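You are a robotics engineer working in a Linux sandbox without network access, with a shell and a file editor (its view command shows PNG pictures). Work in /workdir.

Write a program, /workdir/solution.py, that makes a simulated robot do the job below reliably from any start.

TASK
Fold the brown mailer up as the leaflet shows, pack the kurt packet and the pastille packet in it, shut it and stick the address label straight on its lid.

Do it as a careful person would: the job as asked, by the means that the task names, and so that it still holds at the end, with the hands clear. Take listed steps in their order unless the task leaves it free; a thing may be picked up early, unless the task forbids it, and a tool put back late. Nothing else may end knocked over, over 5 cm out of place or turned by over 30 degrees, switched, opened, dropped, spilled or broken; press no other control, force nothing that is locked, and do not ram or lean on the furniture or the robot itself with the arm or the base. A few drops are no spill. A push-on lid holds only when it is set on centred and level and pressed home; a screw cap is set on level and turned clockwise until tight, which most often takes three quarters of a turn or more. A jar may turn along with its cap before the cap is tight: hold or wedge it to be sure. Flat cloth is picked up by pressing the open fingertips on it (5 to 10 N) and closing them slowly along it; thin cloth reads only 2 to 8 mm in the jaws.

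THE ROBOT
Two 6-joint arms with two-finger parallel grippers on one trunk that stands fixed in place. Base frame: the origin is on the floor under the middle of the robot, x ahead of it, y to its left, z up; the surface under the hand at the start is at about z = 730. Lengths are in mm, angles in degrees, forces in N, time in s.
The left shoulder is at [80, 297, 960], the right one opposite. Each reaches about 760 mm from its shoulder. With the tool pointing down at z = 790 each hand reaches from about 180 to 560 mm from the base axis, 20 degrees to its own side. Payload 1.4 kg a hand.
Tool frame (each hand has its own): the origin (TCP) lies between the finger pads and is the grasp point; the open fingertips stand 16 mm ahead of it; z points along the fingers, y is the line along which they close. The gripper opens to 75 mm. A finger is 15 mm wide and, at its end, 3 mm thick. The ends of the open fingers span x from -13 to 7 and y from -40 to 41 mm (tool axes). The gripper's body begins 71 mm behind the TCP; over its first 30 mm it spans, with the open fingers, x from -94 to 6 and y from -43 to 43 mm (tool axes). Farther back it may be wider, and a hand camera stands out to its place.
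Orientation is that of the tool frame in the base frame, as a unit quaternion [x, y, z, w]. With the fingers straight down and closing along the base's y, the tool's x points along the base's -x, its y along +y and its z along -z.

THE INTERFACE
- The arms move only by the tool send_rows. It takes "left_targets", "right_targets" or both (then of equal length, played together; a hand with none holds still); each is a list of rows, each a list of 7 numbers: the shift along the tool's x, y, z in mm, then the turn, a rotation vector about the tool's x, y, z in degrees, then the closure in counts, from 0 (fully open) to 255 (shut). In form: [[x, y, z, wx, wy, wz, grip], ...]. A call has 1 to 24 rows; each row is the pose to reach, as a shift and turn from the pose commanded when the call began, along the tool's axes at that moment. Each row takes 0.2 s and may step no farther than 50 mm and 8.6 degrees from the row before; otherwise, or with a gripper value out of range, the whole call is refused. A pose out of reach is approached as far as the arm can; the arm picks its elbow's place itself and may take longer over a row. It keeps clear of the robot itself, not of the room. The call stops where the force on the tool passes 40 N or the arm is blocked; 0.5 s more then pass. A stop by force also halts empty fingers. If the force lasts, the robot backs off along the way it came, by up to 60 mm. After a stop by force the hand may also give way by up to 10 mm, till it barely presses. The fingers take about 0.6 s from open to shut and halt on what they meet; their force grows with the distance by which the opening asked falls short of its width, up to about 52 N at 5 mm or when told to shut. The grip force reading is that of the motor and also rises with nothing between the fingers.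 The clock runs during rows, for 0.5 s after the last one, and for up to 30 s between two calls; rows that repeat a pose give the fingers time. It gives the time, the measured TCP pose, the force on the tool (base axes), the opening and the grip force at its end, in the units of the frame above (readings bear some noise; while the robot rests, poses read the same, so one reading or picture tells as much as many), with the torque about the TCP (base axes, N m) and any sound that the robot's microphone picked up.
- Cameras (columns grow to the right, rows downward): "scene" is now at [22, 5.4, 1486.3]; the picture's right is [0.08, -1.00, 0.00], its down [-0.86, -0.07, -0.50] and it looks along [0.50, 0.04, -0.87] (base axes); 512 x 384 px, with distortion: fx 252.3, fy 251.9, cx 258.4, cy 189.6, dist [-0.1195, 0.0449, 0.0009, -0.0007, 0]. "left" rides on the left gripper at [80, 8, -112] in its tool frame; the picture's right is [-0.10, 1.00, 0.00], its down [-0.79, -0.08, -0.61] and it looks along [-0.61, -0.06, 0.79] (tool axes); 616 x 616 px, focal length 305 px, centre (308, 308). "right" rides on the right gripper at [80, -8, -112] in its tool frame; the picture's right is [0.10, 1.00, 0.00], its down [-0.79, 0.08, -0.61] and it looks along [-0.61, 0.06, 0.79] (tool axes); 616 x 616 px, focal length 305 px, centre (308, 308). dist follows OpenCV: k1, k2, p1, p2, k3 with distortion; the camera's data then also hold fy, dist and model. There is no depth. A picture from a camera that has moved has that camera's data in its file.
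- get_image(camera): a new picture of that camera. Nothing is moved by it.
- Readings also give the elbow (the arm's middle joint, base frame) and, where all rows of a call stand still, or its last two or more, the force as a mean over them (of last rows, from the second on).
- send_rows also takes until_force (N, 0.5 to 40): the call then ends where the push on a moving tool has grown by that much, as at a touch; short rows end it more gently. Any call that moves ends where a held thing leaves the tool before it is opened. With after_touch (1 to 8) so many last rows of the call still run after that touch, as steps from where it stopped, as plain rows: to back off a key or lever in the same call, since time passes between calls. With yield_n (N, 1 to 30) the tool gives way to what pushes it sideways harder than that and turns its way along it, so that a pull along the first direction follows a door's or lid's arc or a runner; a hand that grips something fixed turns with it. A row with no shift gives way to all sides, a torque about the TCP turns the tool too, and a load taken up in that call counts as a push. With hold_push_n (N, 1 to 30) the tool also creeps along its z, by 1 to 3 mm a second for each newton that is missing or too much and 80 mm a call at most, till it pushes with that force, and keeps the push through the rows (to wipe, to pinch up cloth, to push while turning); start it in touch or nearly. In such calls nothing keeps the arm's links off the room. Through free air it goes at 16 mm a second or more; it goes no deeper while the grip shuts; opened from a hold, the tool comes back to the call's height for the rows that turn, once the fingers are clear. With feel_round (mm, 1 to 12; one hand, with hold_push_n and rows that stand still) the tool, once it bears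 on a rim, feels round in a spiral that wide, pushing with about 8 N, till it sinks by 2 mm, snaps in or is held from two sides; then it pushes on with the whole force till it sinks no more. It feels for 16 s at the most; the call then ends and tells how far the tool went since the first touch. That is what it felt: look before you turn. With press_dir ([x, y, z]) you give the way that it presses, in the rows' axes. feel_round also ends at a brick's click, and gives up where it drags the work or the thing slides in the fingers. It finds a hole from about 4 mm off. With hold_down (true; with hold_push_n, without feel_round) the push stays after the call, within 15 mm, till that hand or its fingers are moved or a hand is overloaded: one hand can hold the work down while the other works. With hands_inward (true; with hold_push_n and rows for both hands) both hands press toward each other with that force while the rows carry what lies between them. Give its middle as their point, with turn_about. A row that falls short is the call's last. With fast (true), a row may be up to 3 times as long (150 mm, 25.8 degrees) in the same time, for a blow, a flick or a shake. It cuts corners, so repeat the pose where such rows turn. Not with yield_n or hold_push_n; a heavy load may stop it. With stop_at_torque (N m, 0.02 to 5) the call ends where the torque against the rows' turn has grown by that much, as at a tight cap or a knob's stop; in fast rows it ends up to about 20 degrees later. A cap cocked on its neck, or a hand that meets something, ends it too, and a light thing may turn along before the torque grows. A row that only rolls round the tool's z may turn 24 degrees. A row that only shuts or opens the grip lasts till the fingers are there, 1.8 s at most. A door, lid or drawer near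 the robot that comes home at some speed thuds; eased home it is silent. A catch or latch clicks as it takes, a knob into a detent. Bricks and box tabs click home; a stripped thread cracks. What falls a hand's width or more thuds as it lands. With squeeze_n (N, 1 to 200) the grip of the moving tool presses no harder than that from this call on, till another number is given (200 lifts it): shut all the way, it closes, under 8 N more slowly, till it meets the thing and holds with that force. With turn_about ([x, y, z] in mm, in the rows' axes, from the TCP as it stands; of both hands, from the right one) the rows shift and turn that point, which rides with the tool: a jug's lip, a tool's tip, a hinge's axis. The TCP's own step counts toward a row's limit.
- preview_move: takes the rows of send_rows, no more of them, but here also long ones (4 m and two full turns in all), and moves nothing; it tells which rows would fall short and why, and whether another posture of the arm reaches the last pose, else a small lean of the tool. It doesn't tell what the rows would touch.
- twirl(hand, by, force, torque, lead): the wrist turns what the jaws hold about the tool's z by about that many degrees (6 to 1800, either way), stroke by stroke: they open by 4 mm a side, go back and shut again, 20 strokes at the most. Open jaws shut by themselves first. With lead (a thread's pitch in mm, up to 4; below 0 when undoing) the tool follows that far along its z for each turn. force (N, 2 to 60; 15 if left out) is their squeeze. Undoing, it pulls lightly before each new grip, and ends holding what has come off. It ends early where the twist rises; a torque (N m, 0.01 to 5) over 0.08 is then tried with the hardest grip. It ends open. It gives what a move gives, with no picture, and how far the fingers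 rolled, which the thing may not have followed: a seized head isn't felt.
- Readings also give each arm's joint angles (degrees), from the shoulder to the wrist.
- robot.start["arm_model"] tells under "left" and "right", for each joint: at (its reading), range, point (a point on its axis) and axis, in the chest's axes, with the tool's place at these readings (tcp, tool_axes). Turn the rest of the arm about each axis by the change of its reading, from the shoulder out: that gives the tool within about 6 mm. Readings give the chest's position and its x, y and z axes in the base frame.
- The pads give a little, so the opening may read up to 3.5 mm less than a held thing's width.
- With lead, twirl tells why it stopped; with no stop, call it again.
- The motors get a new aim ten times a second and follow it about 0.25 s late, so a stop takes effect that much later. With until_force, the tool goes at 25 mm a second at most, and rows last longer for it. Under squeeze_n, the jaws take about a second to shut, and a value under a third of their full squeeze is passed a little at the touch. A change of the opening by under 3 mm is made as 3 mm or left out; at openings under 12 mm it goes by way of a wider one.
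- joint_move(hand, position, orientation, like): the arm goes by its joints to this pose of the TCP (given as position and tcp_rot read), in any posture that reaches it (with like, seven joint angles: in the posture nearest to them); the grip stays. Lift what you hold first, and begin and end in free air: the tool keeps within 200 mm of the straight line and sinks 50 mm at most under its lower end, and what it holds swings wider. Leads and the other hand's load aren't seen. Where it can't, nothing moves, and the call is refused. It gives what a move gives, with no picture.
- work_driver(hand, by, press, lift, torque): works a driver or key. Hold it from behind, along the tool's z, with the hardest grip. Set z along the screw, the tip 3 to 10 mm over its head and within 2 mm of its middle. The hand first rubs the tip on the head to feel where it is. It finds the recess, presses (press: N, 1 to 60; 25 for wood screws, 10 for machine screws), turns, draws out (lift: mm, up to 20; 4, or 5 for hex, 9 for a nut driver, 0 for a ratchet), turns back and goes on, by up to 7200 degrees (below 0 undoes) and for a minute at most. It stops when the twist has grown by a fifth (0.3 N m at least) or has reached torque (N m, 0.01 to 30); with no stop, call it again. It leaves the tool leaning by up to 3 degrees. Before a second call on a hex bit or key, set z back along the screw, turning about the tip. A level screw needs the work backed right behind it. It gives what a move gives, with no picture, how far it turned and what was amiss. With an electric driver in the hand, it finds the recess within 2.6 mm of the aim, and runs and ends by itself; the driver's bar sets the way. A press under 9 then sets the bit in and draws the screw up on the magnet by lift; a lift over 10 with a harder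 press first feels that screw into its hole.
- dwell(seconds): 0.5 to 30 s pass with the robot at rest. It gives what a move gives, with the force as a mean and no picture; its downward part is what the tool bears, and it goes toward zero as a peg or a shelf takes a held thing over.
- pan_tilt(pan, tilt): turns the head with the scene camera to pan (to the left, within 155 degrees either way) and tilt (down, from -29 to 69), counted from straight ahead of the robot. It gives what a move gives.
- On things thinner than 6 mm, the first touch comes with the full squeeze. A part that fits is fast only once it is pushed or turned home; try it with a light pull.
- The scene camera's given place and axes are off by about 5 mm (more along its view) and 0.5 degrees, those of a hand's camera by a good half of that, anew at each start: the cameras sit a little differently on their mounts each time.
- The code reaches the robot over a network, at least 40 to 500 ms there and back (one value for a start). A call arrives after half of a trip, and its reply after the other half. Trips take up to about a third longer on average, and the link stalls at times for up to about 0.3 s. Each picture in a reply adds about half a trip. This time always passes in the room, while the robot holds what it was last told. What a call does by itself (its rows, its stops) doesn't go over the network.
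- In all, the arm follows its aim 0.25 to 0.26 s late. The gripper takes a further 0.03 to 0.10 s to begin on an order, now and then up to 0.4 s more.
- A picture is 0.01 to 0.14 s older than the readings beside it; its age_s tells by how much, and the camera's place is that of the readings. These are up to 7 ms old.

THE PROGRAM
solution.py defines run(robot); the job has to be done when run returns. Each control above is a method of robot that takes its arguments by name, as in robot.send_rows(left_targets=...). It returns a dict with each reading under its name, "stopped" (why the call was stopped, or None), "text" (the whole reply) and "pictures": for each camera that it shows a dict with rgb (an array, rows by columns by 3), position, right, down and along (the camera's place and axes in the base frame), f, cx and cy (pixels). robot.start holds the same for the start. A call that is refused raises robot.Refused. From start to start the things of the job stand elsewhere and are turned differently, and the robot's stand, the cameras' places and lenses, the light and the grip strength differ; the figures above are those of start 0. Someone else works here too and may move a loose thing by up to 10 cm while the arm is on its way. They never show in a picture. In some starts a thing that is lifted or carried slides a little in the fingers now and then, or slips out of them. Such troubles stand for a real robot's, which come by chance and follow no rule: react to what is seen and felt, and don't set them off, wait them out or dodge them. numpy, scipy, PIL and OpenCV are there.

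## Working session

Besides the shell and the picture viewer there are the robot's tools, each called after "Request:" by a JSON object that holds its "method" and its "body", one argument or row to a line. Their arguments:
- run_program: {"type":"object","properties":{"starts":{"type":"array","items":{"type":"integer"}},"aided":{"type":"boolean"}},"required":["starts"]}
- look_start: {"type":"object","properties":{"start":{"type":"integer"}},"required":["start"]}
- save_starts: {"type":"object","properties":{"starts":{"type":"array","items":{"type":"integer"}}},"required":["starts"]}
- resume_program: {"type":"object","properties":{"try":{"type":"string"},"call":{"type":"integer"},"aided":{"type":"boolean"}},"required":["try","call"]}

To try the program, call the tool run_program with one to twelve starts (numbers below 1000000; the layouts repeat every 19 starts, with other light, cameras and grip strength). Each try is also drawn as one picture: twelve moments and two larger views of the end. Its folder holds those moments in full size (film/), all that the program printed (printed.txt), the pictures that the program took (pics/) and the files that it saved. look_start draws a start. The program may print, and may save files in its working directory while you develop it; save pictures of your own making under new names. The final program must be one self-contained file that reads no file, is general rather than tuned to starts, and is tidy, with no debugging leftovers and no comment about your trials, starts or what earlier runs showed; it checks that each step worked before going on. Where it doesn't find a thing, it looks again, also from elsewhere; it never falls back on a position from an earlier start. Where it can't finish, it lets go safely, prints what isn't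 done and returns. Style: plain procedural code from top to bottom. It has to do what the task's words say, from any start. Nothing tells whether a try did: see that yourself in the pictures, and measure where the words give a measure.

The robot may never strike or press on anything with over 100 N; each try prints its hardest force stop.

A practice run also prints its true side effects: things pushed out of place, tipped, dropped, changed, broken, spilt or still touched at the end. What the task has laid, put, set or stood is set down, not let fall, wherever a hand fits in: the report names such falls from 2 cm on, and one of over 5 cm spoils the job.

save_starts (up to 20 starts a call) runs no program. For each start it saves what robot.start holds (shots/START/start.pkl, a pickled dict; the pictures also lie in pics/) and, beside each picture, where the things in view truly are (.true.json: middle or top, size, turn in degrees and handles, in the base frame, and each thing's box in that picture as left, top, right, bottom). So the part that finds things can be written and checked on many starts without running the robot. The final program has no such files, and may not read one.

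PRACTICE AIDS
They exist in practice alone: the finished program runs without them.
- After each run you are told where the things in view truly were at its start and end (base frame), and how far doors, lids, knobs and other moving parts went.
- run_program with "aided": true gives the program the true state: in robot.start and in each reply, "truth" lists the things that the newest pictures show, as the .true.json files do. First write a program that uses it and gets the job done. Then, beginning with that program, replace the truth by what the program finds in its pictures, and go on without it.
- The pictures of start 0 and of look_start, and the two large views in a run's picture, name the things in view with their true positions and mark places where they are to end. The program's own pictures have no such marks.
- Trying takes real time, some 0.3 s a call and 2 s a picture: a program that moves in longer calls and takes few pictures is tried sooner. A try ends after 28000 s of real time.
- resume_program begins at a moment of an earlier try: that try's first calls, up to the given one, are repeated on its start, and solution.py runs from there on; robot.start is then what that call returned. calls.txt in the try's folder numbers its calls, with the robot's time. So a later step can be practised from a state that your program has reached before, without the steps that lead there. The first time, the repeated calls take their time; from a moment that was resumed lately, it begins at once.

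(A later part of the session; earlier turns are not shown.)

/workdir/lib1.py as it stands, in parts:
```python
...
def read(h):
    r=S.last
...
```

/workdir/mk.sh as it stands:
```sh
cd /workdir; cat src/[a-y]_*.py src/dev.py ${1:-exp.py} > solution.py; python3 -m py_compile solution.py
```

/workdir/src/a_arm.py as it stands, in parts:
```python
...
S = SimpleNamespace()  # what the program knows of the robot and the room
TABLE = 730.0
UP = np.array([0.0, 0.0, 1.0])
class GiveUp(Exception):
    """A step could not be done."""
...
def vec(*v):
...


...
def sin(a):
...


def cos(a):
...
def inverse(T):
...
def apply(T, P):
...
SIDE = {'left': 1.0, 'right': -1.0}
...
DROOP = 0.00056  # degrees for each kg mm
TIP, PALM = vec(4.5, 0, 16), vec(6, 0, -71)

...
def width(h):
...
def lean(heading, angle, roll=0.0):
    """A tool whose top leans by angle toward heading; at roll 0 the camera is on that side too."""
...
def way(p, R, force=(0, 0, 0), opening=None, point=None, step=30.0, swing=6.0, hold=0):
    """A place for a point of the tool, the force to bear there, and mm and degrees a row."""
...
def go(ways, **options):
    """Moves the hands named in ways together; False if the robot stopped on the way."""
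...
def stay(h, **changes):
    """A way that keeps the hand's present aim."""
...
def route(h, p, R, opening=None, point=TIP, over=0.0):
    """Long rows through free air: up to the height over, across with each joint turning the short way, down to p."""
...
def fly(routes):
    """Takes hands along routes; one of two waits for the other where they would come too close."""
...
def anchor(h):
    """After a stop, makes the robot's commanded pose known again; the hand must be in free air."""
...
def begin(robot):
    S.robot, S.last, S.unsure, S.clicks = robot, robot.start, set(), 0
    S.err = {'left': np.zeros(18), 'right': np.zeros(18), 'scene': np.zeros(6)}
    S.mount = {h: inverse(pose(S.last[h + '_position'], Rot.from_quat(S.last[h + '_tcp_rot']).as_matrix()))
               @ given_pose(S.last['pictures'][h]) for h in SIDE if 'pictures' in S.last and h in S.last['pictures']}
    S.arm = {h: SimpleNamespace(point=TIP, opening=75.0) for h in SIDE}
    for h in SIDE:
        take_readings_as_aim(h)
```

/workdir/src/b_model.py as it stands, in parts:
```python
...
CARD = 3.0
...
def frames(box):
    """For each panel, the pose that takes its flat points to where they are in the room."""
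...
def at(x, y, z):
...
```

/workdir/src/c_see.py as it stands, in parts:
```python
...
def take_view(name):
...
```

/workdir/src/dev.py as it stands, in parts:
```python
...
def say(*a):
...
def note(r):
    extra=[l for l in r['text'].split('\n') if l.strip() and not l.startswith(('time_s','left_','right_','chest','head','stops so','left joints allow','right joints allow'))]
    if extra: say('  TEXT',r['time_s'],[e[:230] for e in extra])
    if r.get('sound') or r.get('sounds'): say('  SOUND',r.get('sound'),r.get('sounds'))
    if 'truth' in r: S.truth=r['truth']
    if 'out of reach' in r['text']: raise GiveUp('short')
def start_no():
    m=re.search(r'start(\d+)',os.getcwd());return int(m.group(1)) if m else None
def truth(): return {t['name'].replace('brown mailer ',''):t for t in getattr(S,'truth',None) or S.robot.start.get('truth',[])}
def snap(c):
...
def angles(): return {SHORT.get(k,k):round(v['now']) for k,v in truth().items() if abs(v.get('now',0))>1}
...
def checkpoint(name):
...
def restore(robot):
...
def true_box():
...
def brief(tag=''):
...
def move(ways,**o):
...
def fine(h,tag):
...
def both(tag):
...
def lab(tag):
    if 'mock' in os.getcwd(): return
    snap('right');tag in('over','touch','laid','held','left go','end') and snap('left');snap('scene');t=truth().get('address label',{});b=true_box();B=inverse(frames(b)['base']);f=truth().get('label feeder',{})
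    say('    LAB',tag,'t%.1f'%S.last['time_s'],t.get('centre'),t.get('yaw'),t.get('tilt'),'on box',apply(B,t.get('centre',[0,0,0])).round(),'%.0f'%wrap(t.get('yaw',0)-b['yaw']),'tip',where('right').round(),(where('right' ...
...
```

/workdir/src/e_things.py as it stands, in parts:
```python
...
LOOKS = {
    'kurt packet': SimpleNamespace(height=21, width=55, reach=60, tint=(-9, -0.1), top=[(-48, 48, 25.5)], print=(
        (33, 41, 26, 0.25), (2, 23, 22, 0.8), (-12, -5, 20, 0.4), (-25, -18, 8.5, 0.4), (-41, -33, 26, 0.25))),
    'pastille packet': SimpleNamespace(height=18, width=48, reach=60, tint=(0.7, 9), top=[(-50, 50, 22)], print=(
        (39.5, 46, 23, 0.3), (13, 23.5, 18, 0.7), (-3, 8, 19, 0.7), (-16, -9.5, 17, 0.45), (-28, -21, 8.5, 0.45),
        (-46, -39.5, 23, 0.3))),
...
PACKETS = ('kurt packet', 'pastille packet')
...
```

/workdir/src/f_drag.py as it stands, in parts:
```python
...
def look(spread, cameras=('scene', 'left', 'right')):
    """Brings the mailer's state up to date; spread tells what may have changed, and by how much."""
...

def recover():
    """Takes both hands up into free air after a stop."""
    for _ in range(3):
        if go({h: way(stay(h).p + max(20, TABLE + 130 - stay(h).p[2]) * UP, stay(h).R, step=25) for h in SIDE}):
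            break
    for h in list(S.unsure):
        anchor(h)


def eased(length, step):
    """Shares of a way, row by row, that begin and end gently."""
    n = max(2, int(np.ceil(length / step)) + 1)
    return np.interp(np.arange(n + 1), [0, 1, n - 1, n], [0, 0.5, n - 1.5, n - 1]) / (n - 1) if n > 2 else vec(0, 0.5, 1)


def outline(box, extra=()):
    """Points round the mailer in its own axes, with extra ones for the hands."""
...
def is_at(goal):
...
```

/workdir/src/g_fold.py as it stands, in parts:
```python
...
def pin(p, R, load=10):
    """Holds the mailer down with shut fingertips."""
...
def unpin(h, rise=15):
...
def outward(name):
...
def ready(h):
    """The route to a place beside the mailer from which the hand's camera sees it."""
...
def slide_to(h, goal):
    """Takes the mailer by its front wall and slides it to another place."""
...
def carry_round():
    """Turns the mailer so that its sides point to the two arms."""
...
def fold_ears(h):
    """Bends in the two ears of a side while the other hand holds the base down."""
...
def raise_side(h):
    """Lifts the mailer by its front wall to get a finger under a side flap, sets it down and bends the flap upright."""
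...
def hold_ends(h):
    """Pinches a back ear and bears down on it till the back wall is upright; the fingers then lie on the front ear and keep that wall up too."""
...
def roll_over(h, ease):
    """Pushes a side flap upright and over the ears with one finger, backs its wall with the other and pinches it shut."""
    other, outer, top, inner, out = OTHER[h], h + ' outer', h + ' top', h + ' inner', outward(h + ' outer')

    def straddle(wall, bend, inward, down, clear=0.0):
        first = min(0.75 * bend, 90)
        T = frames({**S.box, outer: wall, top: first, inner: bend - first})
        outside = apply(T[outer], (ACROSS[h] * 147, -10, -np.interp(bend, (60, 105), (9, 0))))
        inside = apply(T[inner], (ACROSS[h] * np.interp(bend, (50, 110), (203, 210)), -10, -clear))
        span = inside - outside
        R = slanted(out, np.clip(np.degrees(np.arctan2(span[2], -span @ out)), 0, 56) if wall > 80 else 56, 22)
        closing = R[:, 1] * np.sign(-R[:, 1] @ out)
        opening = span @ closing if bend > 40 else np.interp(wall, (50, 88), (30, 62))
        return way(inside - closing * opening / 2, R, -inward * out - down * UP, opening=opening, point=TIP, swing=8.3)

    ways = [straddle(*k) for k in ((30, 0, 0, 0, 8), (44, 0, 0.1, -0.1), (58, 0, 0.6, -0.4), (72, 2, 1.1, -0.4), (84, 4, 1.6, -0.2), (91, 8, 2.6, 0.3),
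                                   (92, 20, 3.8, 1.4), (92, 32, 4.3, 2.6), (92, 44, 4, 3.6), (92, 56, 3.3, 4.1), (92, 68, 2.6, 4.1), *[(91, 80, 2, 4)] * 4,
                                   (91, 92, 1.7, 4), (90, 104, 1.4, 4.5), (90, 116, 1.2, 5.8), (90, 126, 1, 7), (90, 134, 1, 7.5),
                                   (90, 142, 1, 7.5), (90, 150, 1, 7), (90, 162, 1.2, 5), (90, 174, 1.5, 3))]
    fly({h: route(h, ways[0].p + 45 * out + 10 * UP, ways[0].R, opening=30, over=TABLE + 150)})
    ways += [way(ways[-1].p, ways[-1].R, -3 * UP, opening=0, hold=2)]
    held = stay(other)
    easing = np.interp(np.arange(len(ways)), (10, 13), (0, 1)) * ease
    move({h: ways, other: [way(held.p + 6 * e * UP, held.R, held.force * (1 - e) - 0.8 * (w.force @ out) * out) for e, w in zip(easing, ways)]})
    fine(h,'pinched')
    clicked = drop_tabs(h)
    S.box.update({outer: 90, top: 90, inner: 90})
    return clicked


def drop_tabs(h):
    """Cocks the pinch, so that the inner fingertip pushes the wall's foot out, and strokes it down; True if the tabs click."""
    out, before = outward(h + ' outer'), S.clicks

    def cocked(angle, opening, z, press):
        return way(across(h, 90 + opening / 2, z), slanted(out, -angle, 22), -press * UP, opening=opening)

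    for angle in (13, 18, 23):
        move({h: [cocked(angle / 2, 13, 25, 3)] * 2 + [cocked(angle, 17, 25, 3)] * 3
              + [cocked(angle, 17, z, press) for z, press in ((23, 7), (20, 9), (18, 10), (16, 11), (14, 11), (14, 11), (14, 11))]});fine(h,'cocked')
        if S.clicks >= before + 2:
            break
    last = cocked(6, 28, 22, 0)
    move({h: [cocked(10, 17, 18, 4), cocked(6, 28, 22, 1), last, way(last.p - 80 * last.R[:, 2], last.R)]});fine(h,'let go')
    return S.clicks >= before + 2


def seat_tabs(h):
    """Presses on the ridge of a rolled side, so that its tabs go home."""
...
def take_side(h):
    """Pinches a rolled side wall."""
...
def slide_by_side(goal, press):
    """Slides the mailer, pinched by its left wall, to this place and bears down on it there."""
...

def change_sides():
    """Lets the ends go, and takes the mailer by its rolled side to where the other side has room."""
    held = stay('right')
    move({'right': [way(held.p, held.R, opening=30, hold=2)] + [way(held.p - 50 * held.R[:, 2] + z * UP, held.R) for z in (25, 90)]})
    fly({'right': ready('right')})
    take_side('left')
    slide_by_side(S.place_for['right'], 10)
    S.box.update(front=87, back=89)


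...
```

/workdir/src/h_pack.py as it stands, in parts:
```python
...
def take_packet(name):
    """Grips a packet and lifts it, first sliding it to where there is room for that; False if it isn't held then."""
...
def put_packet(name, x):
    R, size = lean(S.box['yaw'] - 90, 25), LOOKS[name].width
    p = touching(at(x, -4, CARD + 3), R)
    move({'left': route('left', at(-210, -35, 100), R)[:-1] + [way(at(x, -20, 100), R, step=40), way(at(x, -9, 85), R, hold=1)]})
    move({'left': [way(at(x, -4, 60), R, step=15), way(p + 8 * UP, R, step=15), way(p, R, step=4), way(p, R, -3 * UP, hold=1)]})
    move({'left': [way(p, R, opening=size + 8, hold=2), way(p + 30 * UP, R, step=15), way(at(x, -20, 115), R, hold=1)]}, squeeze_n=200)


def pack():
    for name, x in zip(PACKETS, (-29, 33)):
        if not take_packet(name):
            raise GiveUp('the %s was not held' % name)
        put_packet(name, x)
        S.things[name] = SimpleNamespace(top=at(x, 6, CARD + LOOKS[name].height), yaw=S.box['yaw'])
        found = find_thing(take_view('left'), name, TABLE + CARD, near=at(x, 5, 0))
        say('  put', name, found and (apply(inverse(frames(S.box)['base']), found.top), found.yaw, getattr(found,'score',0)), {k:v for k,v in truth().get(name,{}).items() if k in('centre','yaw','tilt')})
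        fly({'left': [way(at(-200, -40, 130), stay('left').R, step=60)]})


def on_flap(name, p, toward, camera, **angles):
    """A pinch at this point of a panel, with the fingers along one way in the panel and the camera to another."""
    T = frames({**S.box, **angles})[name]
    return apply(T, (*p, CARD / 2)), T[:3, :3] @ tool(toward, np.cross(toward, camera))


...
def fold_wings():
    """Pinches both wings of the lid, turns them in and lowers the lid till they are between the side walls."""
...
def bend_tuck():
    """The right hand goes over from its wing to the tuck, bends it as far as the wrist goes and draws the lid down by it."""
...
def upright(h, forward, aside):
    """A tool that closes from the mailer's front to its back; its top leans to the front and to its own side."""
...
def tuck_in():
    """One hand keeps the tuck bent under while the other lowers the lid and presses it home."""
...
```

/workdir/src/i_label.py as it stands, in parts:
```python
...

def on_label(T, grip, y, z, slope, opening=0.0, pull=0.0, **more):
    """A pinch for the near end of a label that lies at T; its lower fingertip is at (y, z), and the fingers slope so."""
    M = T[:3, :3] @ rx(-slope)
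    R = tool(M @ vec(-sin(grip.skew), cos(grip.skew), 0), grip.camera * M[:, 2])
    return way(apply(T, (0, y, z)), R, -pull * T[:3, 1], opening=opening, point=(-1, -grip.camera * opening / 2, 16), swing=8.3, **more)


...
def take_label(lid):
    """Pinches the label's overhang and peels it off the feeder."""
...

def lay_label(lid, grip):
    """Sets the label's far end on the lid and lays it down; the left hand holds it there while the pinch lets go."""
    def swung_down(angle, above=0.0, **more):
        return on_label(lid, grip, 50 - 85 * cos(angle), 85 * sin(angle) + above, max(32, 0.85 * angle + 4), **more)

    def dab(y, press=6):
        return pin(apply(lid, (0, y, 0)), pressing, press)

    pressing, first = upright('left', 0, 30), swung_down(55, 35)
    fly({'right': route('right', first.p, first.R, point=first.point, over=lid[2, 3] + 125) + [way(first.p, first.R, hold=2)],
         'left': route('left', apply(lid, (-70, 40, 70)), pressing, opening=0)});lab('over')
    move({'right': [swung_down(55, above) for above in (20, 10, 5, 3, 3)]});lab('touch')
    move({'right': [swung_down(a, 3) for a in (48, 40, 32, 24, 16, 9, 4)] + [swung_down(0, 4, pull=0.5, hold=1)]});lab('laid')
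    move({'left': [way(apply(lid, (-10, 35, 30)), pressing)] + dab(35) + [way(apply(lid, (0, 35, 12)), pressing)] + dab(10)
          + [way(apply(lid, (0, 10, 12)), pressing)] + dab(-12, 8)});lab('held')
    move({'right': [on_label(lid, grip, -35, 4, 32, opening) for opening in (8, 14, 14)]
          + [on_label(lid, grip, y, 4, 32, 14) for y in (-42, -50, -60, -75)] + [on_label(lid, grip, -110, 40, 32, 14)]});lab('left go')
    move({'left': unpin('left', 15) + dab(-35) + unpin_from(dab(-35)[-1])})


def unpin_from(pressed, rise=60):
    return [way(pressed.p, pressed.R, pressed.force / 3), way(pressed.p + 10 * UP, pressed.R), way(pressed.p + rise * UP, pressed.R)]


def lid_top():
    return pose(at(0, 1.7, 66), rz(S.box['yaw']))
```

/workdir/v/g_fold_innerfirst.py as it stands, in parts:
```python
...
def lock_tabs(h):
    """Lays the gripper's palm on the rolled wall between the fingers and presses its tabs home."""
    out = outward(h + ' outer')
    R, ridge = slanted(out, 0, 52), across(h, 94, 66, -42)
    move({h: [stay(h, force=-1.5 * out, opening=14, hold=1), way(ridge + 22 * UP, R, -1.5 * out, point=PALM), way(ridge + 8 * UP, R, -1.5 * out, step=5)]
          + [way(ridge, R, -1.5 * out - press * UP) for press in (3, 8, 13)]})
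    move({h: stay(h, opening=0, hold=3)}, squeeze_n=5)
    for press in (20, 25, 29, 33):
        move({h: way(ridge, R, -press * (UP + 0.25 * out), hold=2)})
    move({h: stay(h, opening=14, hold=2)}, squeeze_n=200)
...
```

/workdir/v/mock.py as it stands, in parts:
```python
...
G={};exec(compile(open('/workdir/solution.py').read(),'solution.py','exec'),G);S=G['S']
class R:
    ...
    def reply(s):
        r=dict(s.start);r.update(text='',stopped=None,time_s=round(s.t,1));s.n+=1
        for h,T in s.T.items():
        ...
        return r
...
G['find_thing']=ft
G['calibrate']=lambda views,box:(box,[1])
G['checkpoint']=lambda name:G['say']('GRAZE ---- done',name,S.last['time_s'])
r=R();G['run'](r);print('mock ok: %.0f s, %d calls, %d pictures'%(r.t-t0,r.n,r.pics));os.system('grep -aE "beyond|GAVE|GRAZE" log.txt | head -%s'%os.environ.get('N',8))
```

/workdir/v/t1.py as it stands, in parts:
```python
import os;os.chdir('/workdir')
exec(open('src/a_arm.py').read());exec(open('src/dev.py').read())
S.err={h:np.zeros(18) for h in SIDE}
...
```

View /tmp/m.png

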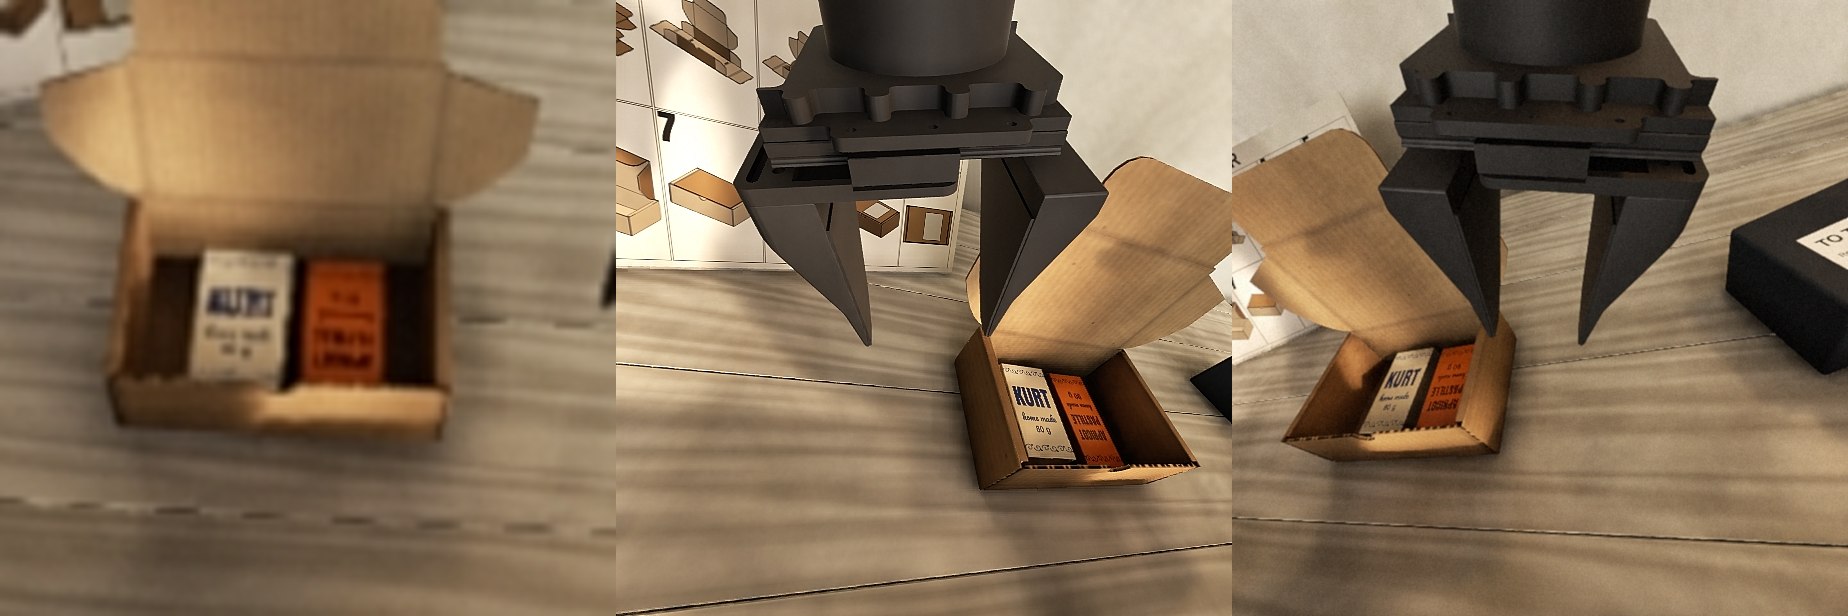

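```bash
cd /workdir; grep -ah "^shares" runs/0[345]*/log.txt | sort -u | cut -c1-130 | head -12; cp -r src v/src_062; python3 - <<'E'
import re
# --- label
s=open('src/i_label.py').read()
a=s.index('def lay_label');b=s.index('def unpin_from')
s=s[:a]+'''def lay_label(lid, grip):
    """Sets the label's far end on the lid and lays it down; the left hand holds it there while the pinch lets go."""
    def swung_down(angle, above=0.0, **more):
        return on_label(lid, grip, 50 - FREE * cos(angle), FREE * sin(angle) + above, 32, **more)

    def dab(y, press=6):
        return pin(apply(lid, (0, y, 0)), pressing, press)

    pressing, first, near = upright('left', 0, 30), swung_down(37, 35), 50 - FREE
    fly({'right': route('right', first.p, first.R, point=first.point, over=lid[2, 3] + 125) + [way(first.p, first.R, hold=2)],
         'left': route('left', apply(lid, (-75, 30, 75)), upright('left', 8, 12), opening=0)});lab('over')
    move({'right': [swung_down(37, above) for above in (20, 10, 5, 2, 2)], 'left': [way(apply(lid, (-60, 40, 60)), pressing)]})
    move({'right': [swung_down(a, 3) for a in (31, 24, 17, 10, 4)] + [swung_down(0, 4, pull=0.5, hold=1)]});lab('laid')
    move({'left': [way(apply(lid, (-10, 38, 30)), pressing)] + dab(38) + [way(apply(lid, (0, 38, 12)), pressing)] + dab(16)
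          + [way(apply(lid, (0, 16, 12)), pressing)] + dab(-6, 8)})
    move({'right': [on_label(lid, grip, near, 4, 32, opening) for opening in (8, 14, 14)]
          + [on_label(lid, grip, near - y, 4, 32, 14) for y in (7, 15, 25, 40)] + [on_label(lid, grip, near - 75, 40, 32, 14)]});lab('left go')
    move({'left': unpin('left', 15) + dab(-35) + unpin_from(dab(-35)[-1])})


def press_label():
    """Dabs the label down along both of its sides."""
    R, lid = lean(S.box['yaw'] - 90, 15), lid_top()
    fly({'left': route('left', apply(lid, (0, 40, 30)), R, opening=52, over=TABLE + 120)})
    ways = []
    for y in (40, 20, 0, -20, -40):
        down = pin(apply(lid, (0, y - 6, 0)), R, 10)
        ways += down + unpin_from(down[-1], 14)
    move({'left': ways + [way(ways[-1].p + 50 * UP, R)]})


'''+s[b:]
s=s.replace("def on_label(","FREE = 79  # so much of the label's length stands out of the pinch\n\n\ndef on_label(",1)
open('src/i_label.py','w').write(s)
# --- recover
s=open('src/f_drag.py').read()
a=s.index('def recover');b=s.index('def eased')
s=s[:a]+'''def recover():
    """Lets go of the mailer and takes both hands up into free air."""
    for _ in range(3):
        ways = {}
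        for h in SIDE:
            now = stay(h)
            back = now.p - 40 * now.R[:, 2] * (now.p[2] < TABLE + 130)
            ways[h] = [way(now.p, now.R, opening=max(20, S.arm[h].opening, width(h) + 10), hold=2), way(back, now.R, step=20),
                       way(back + max(0, TABLE + 130 - back[2]) * UP, now.R, step=25)]
        if go(ways, squeeze_n=200):
            break
    for h in list(S.unsure):
        anchor(h)


'''+s[b:]
open('src/f_drag.py','w').write(s)
# --- fold
s=open('src/g_fold.py').read()
s=s.replace("""    move({h: ways, other: [way(held.p + 6 * e""","""    before = S.clicks
    move({h: ways, other: [way(held.p + 6 * e""")
s=s.replace("clicked = drop_tabs(h)","clicked = drop_tabs(h, before)")
s=s.replace("def drop_tabs(h):","def drop_tabs(h, before):").replace("    out, before = outward(h + ' outer'), S.clicks\n","    out = outward(h + ' outer')\n")
a=s.index('def change_sides')
s=s[:a]+'''def lock_side(h):
    """Rolls a side flap over till its tabs click, then presses them home."""
    if any(roll_over(h, h == 'left') for _ in range(2)):
        seat_tabs(h);fine(h,'seated')
        S.locked.add(h)


def lock_left_side():
    hold_ends('right');S.only='^[FB]|^[oit]L';brief('held')
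    lock_side('left')
    held = stay('right')
    move({'right': [way(held.p, held.R, opening=30, hold=2)] + [way(held.p - 50 * held.R[:, 2] + z * UP, held.R) for z in (25, 90)]})
    fly({h: ready(h) for h in SIDE})
    S.box.update(front=87, back=89)


def lock_right_side():
    """Takes the mailer by its rolled side to where the other side has room, and from there to its place for packing."""
    take_side('left')
    slide_by_side(S.place_for['right'], 10)
    look({'x': 8, 'y': 8, 'yaw': 4})
    lock_side('right')
    fly({'right': ready('right')})
    slide_by_side(vec(458, 40, -90), 0)
    held = stay('left')
    move({'left': [way(held.p, held.R, opening=36, hold=2), way(held.p - 75 * held.R[:, 2], held.R)]})
    fly({'left': ready('left')})
'''
open('src/g_fold.py','w').write(s)
# --- pack
s=open('src/h_pack.py').read()
a=s.index('def pack()');b=s.index('def on_flap')
s=s[:a]+'''def pack(name, x):
    if take_packet(name):
        put_packet(name, x)
    else:
        move({'left': stay('left', opening=75, hold=2)}, squeeze_n=200)
    fly({'left': [way(at(-200, -40, 130), stay('left').R, step=60)]})


'''+s[b:]
open('src/h_pack.py','w').write(s)
s=open('src/a_arm.py').read()
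s=s.replace("S.robot, S.last, S.unsure, S.clicks = robot, robot.start, set(), 0","S.robot, S.last, S.unsure, S.clicks, S.locked = robot, robot.start, set(), 0, set()")
s=s.replace("TIP, PALM = vec(4.5, 0, 16), vec(6, 0, -71)","TIP = vec(4.5, 0, 16)")
open('src/a_arm.py','w').write(s)
s=open('src/dev.py').read()
s=s.replace("    if 'out of reach' in r['text']: raise GiveUp('short')\n","")
s=s.replace("snap('right');tag in('over','touch','laid','held','left go','end') and snap('left');snap('scene');","""if tag not in('pinched','peeled','over','laid','left go','end'): return
    V=[take_view(n) for n in(('left','scene') if tag in('over','laid') else ('right','scene') if tag in('pinched','peeled') else ('scene',) if tag=='left go' else ('left','right','scene'))]
    pickle.dump(([SimpleNamespace(**{k:x for k,x in vars(v).items() if k not in('red','light','kind')}) for v in V],S.err,S.mount,S.box,truth(),None),open('lab_%s.pkl'%tag,'wb'))
    """)
open('src/dev.py','w').write(s)
E
grep -n PALM src/*.py
cat > exp.py <<'E'
def chk(spread,**least):
    move({h:stay(h,hold=1) for h in SIDE});look({'x':4,'y':4,'yaw':2,**spread});t=true_box();ok=True
    for n,v in least.items():
        n=n.replace('_',' ')
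        if t[n]<v: say('  FAILED',n,t[n]);S.box[n]=t[n];ok=False
    return ok
def attempt(step,check,tries=3):
    for _ in range(tries):
        try: step()
        except Stopped as e: say('  FAILED stop',S.last['stopped'],S.last['time_s']);recover()
        if check(): return
    raise GiveUp('check')
MOVED={'x':12,'y':12,'yaw':6,'back':5}
def s_carry():
    carry_round();chk(MOVED)
    if not is_at(S.place_for['right']): say('  FAILED place');slide_to('left',S.place_for['right']);chk(MOVED)
def s_shift():
    slide_to('right',S.place_for['left']);S.box.update(front=70,lid=0);chk(MOVED)
    if not is_at(S.place_for['left']): say('  FAILED place');slide_to('right',S.place_for['left']);chk(MOVED)
def ears(h): attempt(lambda:(fold_ears(h),S.box.update(front=59,back=36)),lambda:chk({},**{h+'_front_ear':72,h+'_back_ear':72}),2)
def side(h): attempt(lambda:raise_side(h),lambda:chk({'x':8,'y':8},**{h+'_outer':25}),2)
def locked(h): ok=chk({'x':8,'y':8,'yaw':4},**{h+'_inner':85,h+'_top':78,h+'_outer':87});say('  locked',S.locked);return ok
def inbox(n):
    chk({});t=truth().get(n);p=apply(inverse(frames(true_box())['base']),t['centre']);say('  packet',n,p,t['yaw'],t.get('tilt'))
    return 'mock' in os.getcwd() or abs(p[0])<80 and abs(p[1])<40
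def s_tuck():
    fold_wings();both('wings');bend_tuck()
    if not chk({'x':8,'y':8,'yaw':4},left_wing=82,right_wing=82): raise GiveUp('wings')
    both('bent')
def s_curl(): attempt(curl_tuck,lambda:(chk({'x':6,'y':6,'yaw':3},tuck=45),both('curled'))[0],2)
def s_enter():
    tuck_in();fly({h:ready(h) for h in SIDE})
    if not chk({'x':8,'y':8,'yaw':4},lid=85,tuck=85): raise GiveUp('lid')
def s_label():
    lid=lid_top();grip=take_label(lid);lay_label(lid,grip);fly({h:ready(h) for h in SIDE});chk({'x':8,'y':8,'yaw':3});press_label();fly({'left':ready('left')});lab('end')
STEPS=[('ready',get_ready),('lift',lift_lid_end),('front',lambda:attempt(raise_front,lambda:chk({'back':4,'lid':4},front=55))),
 ('stand',lambda:attempt(stand_lid_up,lambda:chk({'back':12,'lid':6,'tuck':3},back=28),2)),('back',lambda:attempt(raise_back,lambda:chk({'back':12,'lid':4,'tuck':2},back=40),2)),
 ('carry',s_carry),('earsR',lambda:ears('right')),('sideR',lambda:side('right')),('shift',s_shift),('earsL',lambda:ears('left')),('sideL',lambda:side('left')),
 ('lockL',lambda:attempt(lock_left_side,lambda:locked('left'),1)),('lockR',lambda:attempt(lock_right_side,lambda:locked('right'),1)),
 ('kurt',lambda:attempt(lambda:pack(PACKETS[0],-29),lambda:inbox(PACKETS[0]))),('pastille',lambda:attempt(lambda:pack(PACKETS[1],33),lambda:inbox(PACKETS[1]))),
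 ('tuck',s_tuck),('curl',s_curl),('enter',s_enter),('label',s_label)]
TRACE={}
STOP={}
def work():
    for k,(name,f) in enumerate(STEPS):
        if k<getattr(S,'stage',0): continue
        S.trace=TRACE.get(name,0);S.only=None
        f();S.stage=k+1;checkpoint(name);say('   ',str(angles()).replace("'",'').replace(': ',''))
        if STOP.get(start_no())==name: return
def run(robot):
    begin(robot);restore(robot)
    try: work()
    except GiveUp as e: say('GAVE UP',e,S.last['time_s'],S.last.get('stopped'))
E
python3 - <<'E'
s=open('/workdir/src/h_pack.py').read()
s=s.replace("""    move({'left': [way(p, R, opening=size + 8, hold=2), way(p + 30 * UP, R, step=15), way(at(x, -20, 115), R, hold=1)]}, squeeze_n=200)
""","""    say('  at release', width('left'))
    move({'left': [way(p, R, opening=size + 8, hold=2), way(p + 30 * UP, R, step=15), way(at(x, -20, 115), R, hold=1)]}, squeeze_n=200)
    S.things[name] = SimpleNamespace(top=at(x, 6, CARD + LOOKS[name].height), yaw=S.box['yaw'])
""")
open('/workdir/src/h_pack.py','w').write(s)
m=open('/workdir/v/mock.py').read()
if 'clicks' not in m:
    m=m.replace("r.update(text='',","r.update(text='click click',")
    m=m.replace("G['calibrate']=","G['truth']=lambda _t=G['truth']:{**{n:{'centre':[0,0,0],'yaw':0} for n in G['PACKETS']},**_t()}  # clicks\nG['calibrate']=")
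    open('/workdir/v/mock.py','w').write(m)
E
sh mk.sh; N=300 python3 v/mock.py 56 | grep -av "tuck$" | uniq | cut -c1-150 | tail -60
```

```text
shares [0.81, 0.96, 0.96, 0.95, 0.63, 0.98, 0.99, 0.82, 0.93, 0.85, 0.84, 0.49, 0.56, 0.7, 0.7]
shares [0.81, 0.96, 0.96, 0.95, 0.68, 0.93, 0.99, 0.81, 0.93, 0.84, 0.84, 0.58, 0.56, 0.68, 0.69]
shares [0.81, 0.96, 0.96, 0.95, 0.76, 0.93, 0.99, 0.81, 0.91, 0.84, 0.84, 0.51, 0.74, 0.69, 0.75]
shares [0.81, 0.96, 0.97, 0.95, 0.66, 0.99, 0.99, 0.82, 0.95, 0.86, 0.84, 0.54, 0.65, 0.68, 0.73]
shares [0.97, 0.99, 0.99, 0.68, 0.99, 1.0, 0.94, 0.99, 0.87, 0.91, 0.95, 0.96, 0.82, 0.78, 0.8]
shares [0.97, 0.99, 1.0, 0.59, 0.99, 1.0, 0.94, 1.0, 0.89, 0.93, 0.95, 0.96, 0.82, 0.79, 0.79]
shares [0.97, 0.99, 1.0, 0.71, 0.99, 1.0, 0.93, 0.98, 0.88, 0.9, 0.94, 0.95, 0.81, 0.76, 0.78]
shares [1.0, 0.99, 0.99, 0.92, 0.67, 0.94, 0.98, 0.95, 0.97, 0.98, 0.9, 0.89, 0.8, 0.87, 0.84]
shares [1.0, 1.0, 0.88, 0.9, 0.8, 0.99, 0.97, 1.0, 0.99, 0.98, 0.86, 0.94, 0.86, 0.76, 0.98]
shares [1.0, 1.0, 0.95, 0.95, 0.7, 0.97, 0.97, 0.98, 1.0, 1.0, 0.95, 0.92, 0.77, 0.68, 0.98]
shares [1.0, 1.0, 0.95, 0.96, 0.75, 0.98, 0.97, 0.98, 0.99, 0.99, 0.89, 0.9, 0.73, 0.8, 0.99]
shares [1.0, 1.0, 0.98, 0.94, 0.7, 0.95, 0.99, 0.95, 0.97, 0.98, 0.89, 0.89, 0.79, 0.87, 0.9]
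GRAZE ---- done ready 52.6
GAVE UP the lid could not be lifted off the table 147.5 None
mock ok: 148 s, 54 calls, 41 pictures
```

```bash
cd /workdir; sed -i "s/^G\['calibrate'\]=/G['tuck_height']=lambda _t=G['tuck_height']:_t()+30\nG['calibrate']=/" v/mock.py; N=300 python3 v/mock.py 56 | grep -av "tuck$" | uniq | cut -c1-120 | awk '/done|beyond|GAVE|mock|arms|stand|Error|File/' | tr '\n' ';'; for s in 0 3 8; do echo; N=300 python3 v/mock.py $s 2>&1 | awk '/beyond|GAVE|mock|arms|stand$|Error|File/' | cut -c1-120| head -8; done
```

```text
GRAZE ---- done ready 52.6;GRAZE ---- done lift 80.1;GRAZE ---- done front 101.4;GRAZE ---- done stand 116.4;GRAZE ---- done back 129.0;GRAZE ---- done carry 146.5;GRAZE ---- done earsR 167.8;GRAZE ---- done sideR 186.4;GRAZE ---- done shift 199.9;GRAZE ---- done earsL 221.1;GRAZE ---- done sideL 239.8;GRAZE ---- done lockL 283.6;GRAZE ---- done lockR 322.0;GRAZE ---- done kurt 351.9;GRAZE ---- done pastille 372.6;beyond reach right [388.1 -22.  870.9] [ 15.7  49.1 135.8 -88.8  33.5  95.8];beyond reach right [383.6 -22.  864.1] [ 15.9  50.5 136.3 -90.2  33.7  96.4];beyond reach right [388.1 -22.  870.9] [ 15.7  49.1 135.8 -88.8  33.5  95.8];beyond reach right [383.6 -22.  864.1] [ 15.9  50.5 136.3 -90.2  33.7  96.4];GRAZE ---- done tuck 403.0;GRAZE ---- done curl 417.6;GRAZE ---- done enter 436.1;GRAZE ---- done label 488.2;mock ok: 488 s, 188 calls, 87 pictures;
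beyond reach right [388.1 -22.  870.9] [ 15.7  49.1 135.8 -88.8  33.5  95.8]
beyond reach right [383.6 -22.  864.1] [ 15.9  50.5 136.3 -90.2  33.7  96.4]
beyond reach right [383.6 -22.  864.1] [ 15.9  50.5 136.3 -90.2  33.7  96.4]
beyond reach right [388.1 -22.  870.9] [ 15.7  49.1 135.8 -88.8  33.5  95.8]
beyond reach right [383.6 -22.  864.1] [ 15.9  50.5 136.3 -90.2  33.7  96.4]
beyond reach right [383.6 -22.  864.1] [ 15.9  50.5 136.3 -90.2  33.7  96.4]
beyond reach right [ 441.5 -407.3  891.2] [-17.7  51.7  47.   90.3  74.6  -4.4]
beyond reach right [ 426.1 -404.7  888.7] [-22.6  53.   48.3  93.7  64.3  -7.8]

beyond reach right [388.1 -22.  870.9] [ 15.7  49.1 135.8 -88.8  33.5  95.8]
beyond reach right [383.6 -22.  864.1] [ 15.9  50.5 136.3 -90.2  33.7  96.4]
beyond reach right [383.6 -22.  864.1] [ 15.9  50.5 136.3 -90.2  33.7  96.4]
beyond reach right [388.1 -22.  870.9] [ 15.7  49.1 135.8 -88.8  33.5  95.8]
beyond reach right [383.6 -22.  864.1] [ 15.9  50.5 136.3 -90.2  33.7  96.4]
beyond reach right [383.6 -22.  864.1] [ 15.9  50.5 136.3 -90.2  33.7  96.4]
mock ok: 469 s, 182 calls, 83 pictures

beyond reach right [388.1 -22.  870.9] [ 15.7  49.1 135.8 -88.8  33.5  95.8]
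beyond reach right [383.6 -22.  864.1] [ 15.9  50.5 136.3 -90.2  33.7  96.4]
beyond reach right [383.6 -22.  864.1] [ 15.9  50.5 136.3 -90.2  33.7  96.4]
beyond reach right [388.1 -22.  870.9] [ 15.7  49.1 135.8 -88.8  33.5  95.8]
beyond reach right [383.6 -22.  864.1] [ 15.9  50.5 136.3 -90.2  33.7  96.4]
beyond reach right [383.6 -22.  864.1] [ 15.9  50.5 136.3 -90.2  33.7  96.4]
mock ok: 502 s, 194 calls, 89 pictures
```

```bash
cd /workdir; sed -i 's/slide_by_side(vec(458, 40, -90), 0)/slide_by_side(vec(463, 40, -90), 0)/' src/g_fold.py; sh mk.sh; N=300 python3 v/mock.py 15 2>&1 | awk '/beyond|GAVE|mock|arms|stand$|Error|File/' | cut -c1-120| uniq | head
```

```text
beyond reach right [388.6 -22.  864.1] [ 15.3  51.3 133.6 -88.6  31.1  96.6]
mock ok: 484 s, 187 calls, 87 pictures
```

Request:
{"method": "run_program", "body": {
  "starts": [190,191,192,196,197,198,199,202,203,204,205,207],
  "aided": true
}}

```text
start 190: the program ran to its end; ended at 253 s after 133 calls; force stops 1, the hardest at 41 N; side effects: none; picture: runs/063_start190/film.png
truly, at the start (base frame, mm): brown mailer middle [418.0, 52.0, 731.0], turned -132.0 degrees; kurt packet middle [549.0, 519.0, 740.0], turned 119.0 degrees; brown mailer inside top [421.0, 49.0, 733.0], turned -132.0 degrees; pastille packet middle [305.0, 373.0, 739.0], turned 162.0 degrees; address label middle [431.0, -371.0, 805.0], turned -67.0 degrees; brown mailer right inner wall middle [286.0, -97.0, 731.0], turned to 0.0 degrees (shut 90.0, open 0.0); brown mailer right wall top middle [309.0, -71.0, 731.0], turned to 0.0 degrees (shut 90.0, open 0.0); brown mailer right outer wall middle [332.0, -45.0, 731.0], turned to 0.0 degrees (shut 90.0, open 0.0); brown mailer left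 front ear middle [429.0, 207.0, 731.0], turned to -0.0 degrees (shut 90.0, open 0.0); brown mailer right front ear middle [265.0, 22.0, 731.0], turned to -0.0 degrees (shut 90.0, open 0.0); brown mailer right back ear middle [406.0, -103.0, 731.0], turned to 0.0 degrees (shut 90.0, open 0.0); brown mailer front wall middle [347.0, 115.0, 731.0], turned to 0.0 degrees (shut 90.0, open 0.0); brown mailer left outer wall middle [504.0, 149.0, 731.0], turned to 0.0 degrees (shut 90.0, open 0.0); brown mailer left wall top middle [527.0, 175.0, 731.0], turned to 0.0 degrees (shut 90.0, open 0.0); brown mailer left inner wall middle [550.0, 201.0, 731.0], turned to 0.0 degrees (shut 90.0, open 0.0); brown mailer back wall middle [490.0, -11.0, 731.0], turned to -0.0 degrees (shut 90.0, open 0.0)
truly, at the end (base frame, mm): brown mailer middle [459.0, 47.0, 731.0], turned -90.0 degrees; kurt packet middle [520.0, 495.0, 740.0], turned 118.0 degrees; brown mailer inside top [463.0, 47.0, 733.0], turned -90.0 degrees; pastille packet middle [305.0, 373.0, 739.0], turned 162.0 degrees; address label middle [431.0, -371.0, 805.0], turned -67.0 degrees; brown mailer left front ear middle [384.0, 170.0, 759.0], turned to -0.9 degrees (shut 90.0, open 0.0); brown mailer front wall middle [384.0, 47.0, 761.0], turned to 68.3 degrees (shut 90.0, open 0.0); brown mailer left outer wall middle [460.0, 177.0, 732.0], turned to 0.1 degrees (shut 90.0, open 0.0); brown mailer left wall top middle [460.0, 211.0, 732.0], turned to 0.1 degrees (shut 90.0, open 0.0); brown mailer right inner wall middle [459.0, -153.0, 732.0], turned to -0.4 degrees (shut 90.0, open 0.0); brown mailer right wall top middle [459.0, -118.0, 732.0], turned to -0.8 degrees (shut 90.0, open 0.0); brown mailer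 left inner wall middle [460.0, 246.0, 732.0], turned to 0.1 degrees (shut 90.0, open 0.0); brown mailer right front ear middle [411.0, -50.0, 770.0], turned to 86.2 degrees (shut 90.0, open 0.0); brown mailer left back ear middle [548.0, 170.0, 750.0], turned to 0.2 degrees (shut 90.0, open 0.0); brown mailer right outer wall middle [459.0, -83.0, 732.0], turned to 0.7 degrees (shut 90.0, open 0.0); brown mailer back wall middle [548.0, 46.0, 751.0], turned to 38.0 degrees (shut 90.0, open 0.0)
truly, parts that move: brown mailer right inner wall turns from 90 (shut) to 0 (open) degrees: 0 at the start, -1.4 to 2.8 on the way, -0.4 at the end; brown mailer right wall top turns from 90 (shut) to 0 (open) degrees: 0 at the start, -2.3 to 2.1 on the way, -0.8 at the end; brown mailer right outer wall turns from 90 (shut) to 0 (open) degrees: 0 at the start, -11.3 to 0.8 on the way, 0.7 at the end; brown mailer left front ear turns from 90 (shut) to 0 (open) degrees: -0 at the start, -1 to 0.2 on the way, -0.9 at the end; brown mailer right front ear turns from 90 (shut) to 0 (open) degrees: -0 at the start, -1 to 86.8 on the way, 86.2 at the end; brown mailer right back ear turns from 90 (shut) to 0 (open) degrees: 0 at the start, 0 to 86.9 on the way, 86.1 at the end; brown mailer front wall turns from 90 (shut) to 0 (open) degrees: 0 at the start, 0 to 90.5 on the way, 68.3 at the end; brown mailer left outer wall turns from 90 (shut) to 0 (open) degrees: 0 at the start, 0 to 0.9 on the way, 0.1 at the end

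start 191: the program ran to its end; ended at 337 s after 167 calls; force stops 0; side effects: none; picture: runs/063_start191/film.png
truly, at the start (base frame, mm): brown mailer middle [367.0, 29.0, 731.0], turned -131.0 degrees; kurt packet middle [306.0, 308.0, 740.0], turned -124.0 degrees; brown mailer inside top [370.0, 26.0, 733.0], turned -131.0 degrees; pastille packet middle [486.0, 340.0, 739.0], turned -49.0 degrees; address label middle [361.0, -331.0, 805.0], turned -74.0 degrees; brown mailer left front ear middle [377.0, 184.0, 731.0], turned to -0.0 degrees (shut 90.0, open 0.0); brown mailer left outer wall middle [453.0, 127.0, 731.0], turned to 0.0 degrees (shut 90.0, open 0.0); brown mailer left wall top middle [476.0, 153.0, 731.0], turned to 0.0 degrees (shut 90.0, open 0.0); brown mailer left inner wall middle [498.0, 179.0, 731.0], turned to 0.0 degrees (shut 90.0, open 0.0); brown mailer front wall middle [296.0, 91.0, 731.0], turned to 0.0 degrees (shut 90.0, open 0.0); brown mailer right outer wall middle [282.0, -69.0, 731.0], turned to 0.0 degrees (shut 90.0, open 0.0); brown mailer right wall top middle [259.0, -96.0, 731.0], turned to 0.0 degrees (shut 90.0, open 0.0); brown mailer right inner wall middle [237.0, -122.0, 731.0], turned to 0.0 degrees (shut 90.0, open 0.0); brown mailer right front ear middle [215.0, -3.0, 731.0], turned to -0.0 degrees (shut 90.0, open 0.0); brown mailer right back ear middle [358.0, -126.0, 731.0], turned to 0.0 degrees (shut 90.0, open 0.0); brown mailer left back ear middle [520.0, 60.0, 731.0], turned to 0.0 degrees (shut 90.0, open 0.0)
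truly, at the end (base frame, mm): brown mailer middle [462.0, 55.0, 732.0], turned -102.0 degrees; kurt packet middle [299.0, 348.0, 740.0], turned -124.0 degrees; brown mailer inside top [466.0, 55.0, 733.0], turned -102.0 degrees; pastille packet middle [521.0, 395.0, 739.0], turned -47.0 degrees; brown mailer left back ear middle [576.0, 157.0, 748.0], turned to 0.3 degrees (shut 90.0, open 0.0); brown mailer left lid wing middle [652.0, 128.0, 801.0], turned to 0.4 degrees (shut 90.0, open 0.0); brown mailer left outer wall middle [490.0, 183.0, 732.0], turned to 0.0 degrees (shut 90.0, open 0.0); brown mailer left wall top middle [497.0, 217.0, 732.0], turned to 0.2 degrees (shut 90.0, open 0.0); brown mailer left inner wall middle [504.0, 250.0, 732.0], turned to 0.1 degrees (shut 90.0, open 0.0); brown mailer left front ear middle [424.0, 163.0, 773.0], turned to 86.0 degrees (shut 90.0, open 0.0); brown mailer front wall middle [381.0, 73.0, 756.0], turned to 51.7 degrees (shut 90.0, open 0.0); brown mailer back wall middle [551.0, 36.0, 748.0], turned to 32.3 degrees (shut 90.0, open 0.0); brown mailer right front ear middle [383.0, -27.0, 773.0], turned to 86.2 degrees (shut 90.0, open 0.0); brown mailer right back ear middle [515.0, -55.0, 772.0], turned to 85.2 degrees (shut 90.0, open 0.0); brown mailer lid middle [628.0, 20.0, 800.0], turned to 2.0 degrees (shut 90.0, open 0.0); brown mailer right outer wall middle [435.0, -72.0, 732.0], turned to 0.1 degrees (shut 90.0, open 0.0)
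truly, parts that move: brown mailer left front ear turns from 90 (shut) to 0 (open) degrees: -0 at the start, -1.4 to 88 on the way, 86 at the end; brown mailer left outer wall turns from 90 (shut) to 0 (open) degrees: 0 at the start, 0 to 0.8 on the way, 0 at the end; brown mailer left wall top turns from 90 (shut) to 0 (open) degrees: 0 at the start, -0.1 to 0.2 on the way, 0.2 at the end; brown mailer left inner wall turns from 90 (shut) to 0 (open) degrees: 0 at the start, 0 to 0.1 on the way, 0.1 at the end; brown mailer front wall turns from 90 (shut) to 0 (open) degrees: 0 at the start, 0 to 89.5 on the way, 51.7 at the end; brown mailer right outer wall turns from 90 (shut) to 0 (open) degrees: 0 at the start, 0 to 0.3 on the way, 0.1 at the end; brown mailer right wall top turns from 90 (shut) to 0 (open) degrees: 0 at the start, 0 to 0.2 on the way, -0 at the end; brown mailer right inner wall turns from 90 (shut) to 0 (open) degrees: 0 at the start, -0.1 to 0 on the way, -0.1 at the end

start 192: the program ran to its end; ended at 55 s after 41 calls; force stops 0; side effects: none; picture: runs/063_start192/film.png
truly, at the start (base frame, mm): brown mailer middle [423.0, -63.0, 731.0], turned -121.0 degrees; kurt packet middle [258.0, 208.0, 740.0], turned -116.0 degrees; brown mailer inside top [427.0, -65.0, 733.0], turned -121.0 degrees; pastille packet middle [389.0, 219.0, 739.0], turned 174.0 degrees; address label middle [325.0, -392.0, 805.0], turned -61.0 degrees; brown mailer right outer wall middle [356.0, -174.0, 731.0], turned to 0.0 degrees (shut 90.0, open 0.0); brown mailer right wall top middle [338.0, -204.0, 731.0], turned to 0.0 degrees (shut 90.0, open 0.0); brown mailer right inner wall middle [320.0, -233.0, 731.0], turned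 to 0.0 degrees (shut 90.0, open 0.0); brown mailer right front ear middle [279.0, -120.0, 731.0], turned to -0.0 degrees (shut 90.0, open 0.0); brown mailer right back ear middle [440.0, -217.0, 731.0], turned to 0.0 degrees (shut 90.0, open 0.0); label feeder middle [354.0, -376.0, 767.0], turned -61.0 degrees; brown mailer front wall middle [342.0, -14.0, 731.0], turned to 0.0 degrees (shut 90.0, open 0.0); brown mailer back wall middle [505.0, -112.0, 731.0], turned to -0.0 degrees (shut 90.0, open 0.0); brown mailer left front ear middle [407.0, 92.0, 731.0], turned to -0.0 degrees (shut 90.0, open 0.0); brown mailer right lid wing middle [529.0, -256.0, 731.0], turned to 0.0 degrees (shut 90.0, open 0.0); brown mailer lid middle [585.0, -161.0, 731.0], turned to -0.0 degrees (shut 90.0, open 0.0)
truly, at the end (base frame, mm): brown mailer middle [423.0, -63.0, 731.0], turned -121.0 degrees; kurt packet middle [258.0, 208.0, 740.0], turned -116.0 degrees; brown mailer inside top [427.0, -65.0, 733.0], turned -121.0 degrees; pastille packet middle [389.0, 219.0, 739.0], turned 174.0 degrees; address label middle [325.0, -392.0, 805.0], turned -61.0 degrees; label feeder middle [354.0, -376.0, 767.0], turned -61.0 degrees; brown mailer right inner wall middle [320.0, -233.0, 731.0], turned to 0.0 degrees (shut 90.0, open 0.0); brown mailer right wall top middle [338.0, -204.0, 731.0], turned to 0.0 degrees (shut 90.0, open 0.0); brown mailer right outer wall middle [356.0, -174.0, 731.0], turned to 0.0 degrees (shut 90.0, open 0.0); brown mailer right back ear middle [440.0, -217.0, 731.0], turned to 0.0 degrees (shut 90.0, open 0.0); brown mailer right front ear middle [279.0, -120.0, 731.0], turned to -0.0 degrees (shut 90.0, open 0.0); brown mailer right lid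 wing middle [529.0, -256.0, 731.0], turned to 0.0 degrees (shut 90.0, open 0.0); brown mailer back wall middle [505.0, -112.0, 731.0], turned to -0.0 degrees (shut 90.0, open 0.0); brown mailer front wall middle [342.0, -14.0, 731.0], turned to 0.0 degrees (shut 90.0, open 0.0); brown mailer lid middle [585.0, -161.0, 731.0], turned to -0.0 degrees (shut 90.0, open 0.0); brown mailer tuck flap middle [663.0, -208.0, 731.0], turned to -0.0 degrees (shut 90.0, open 0.0)
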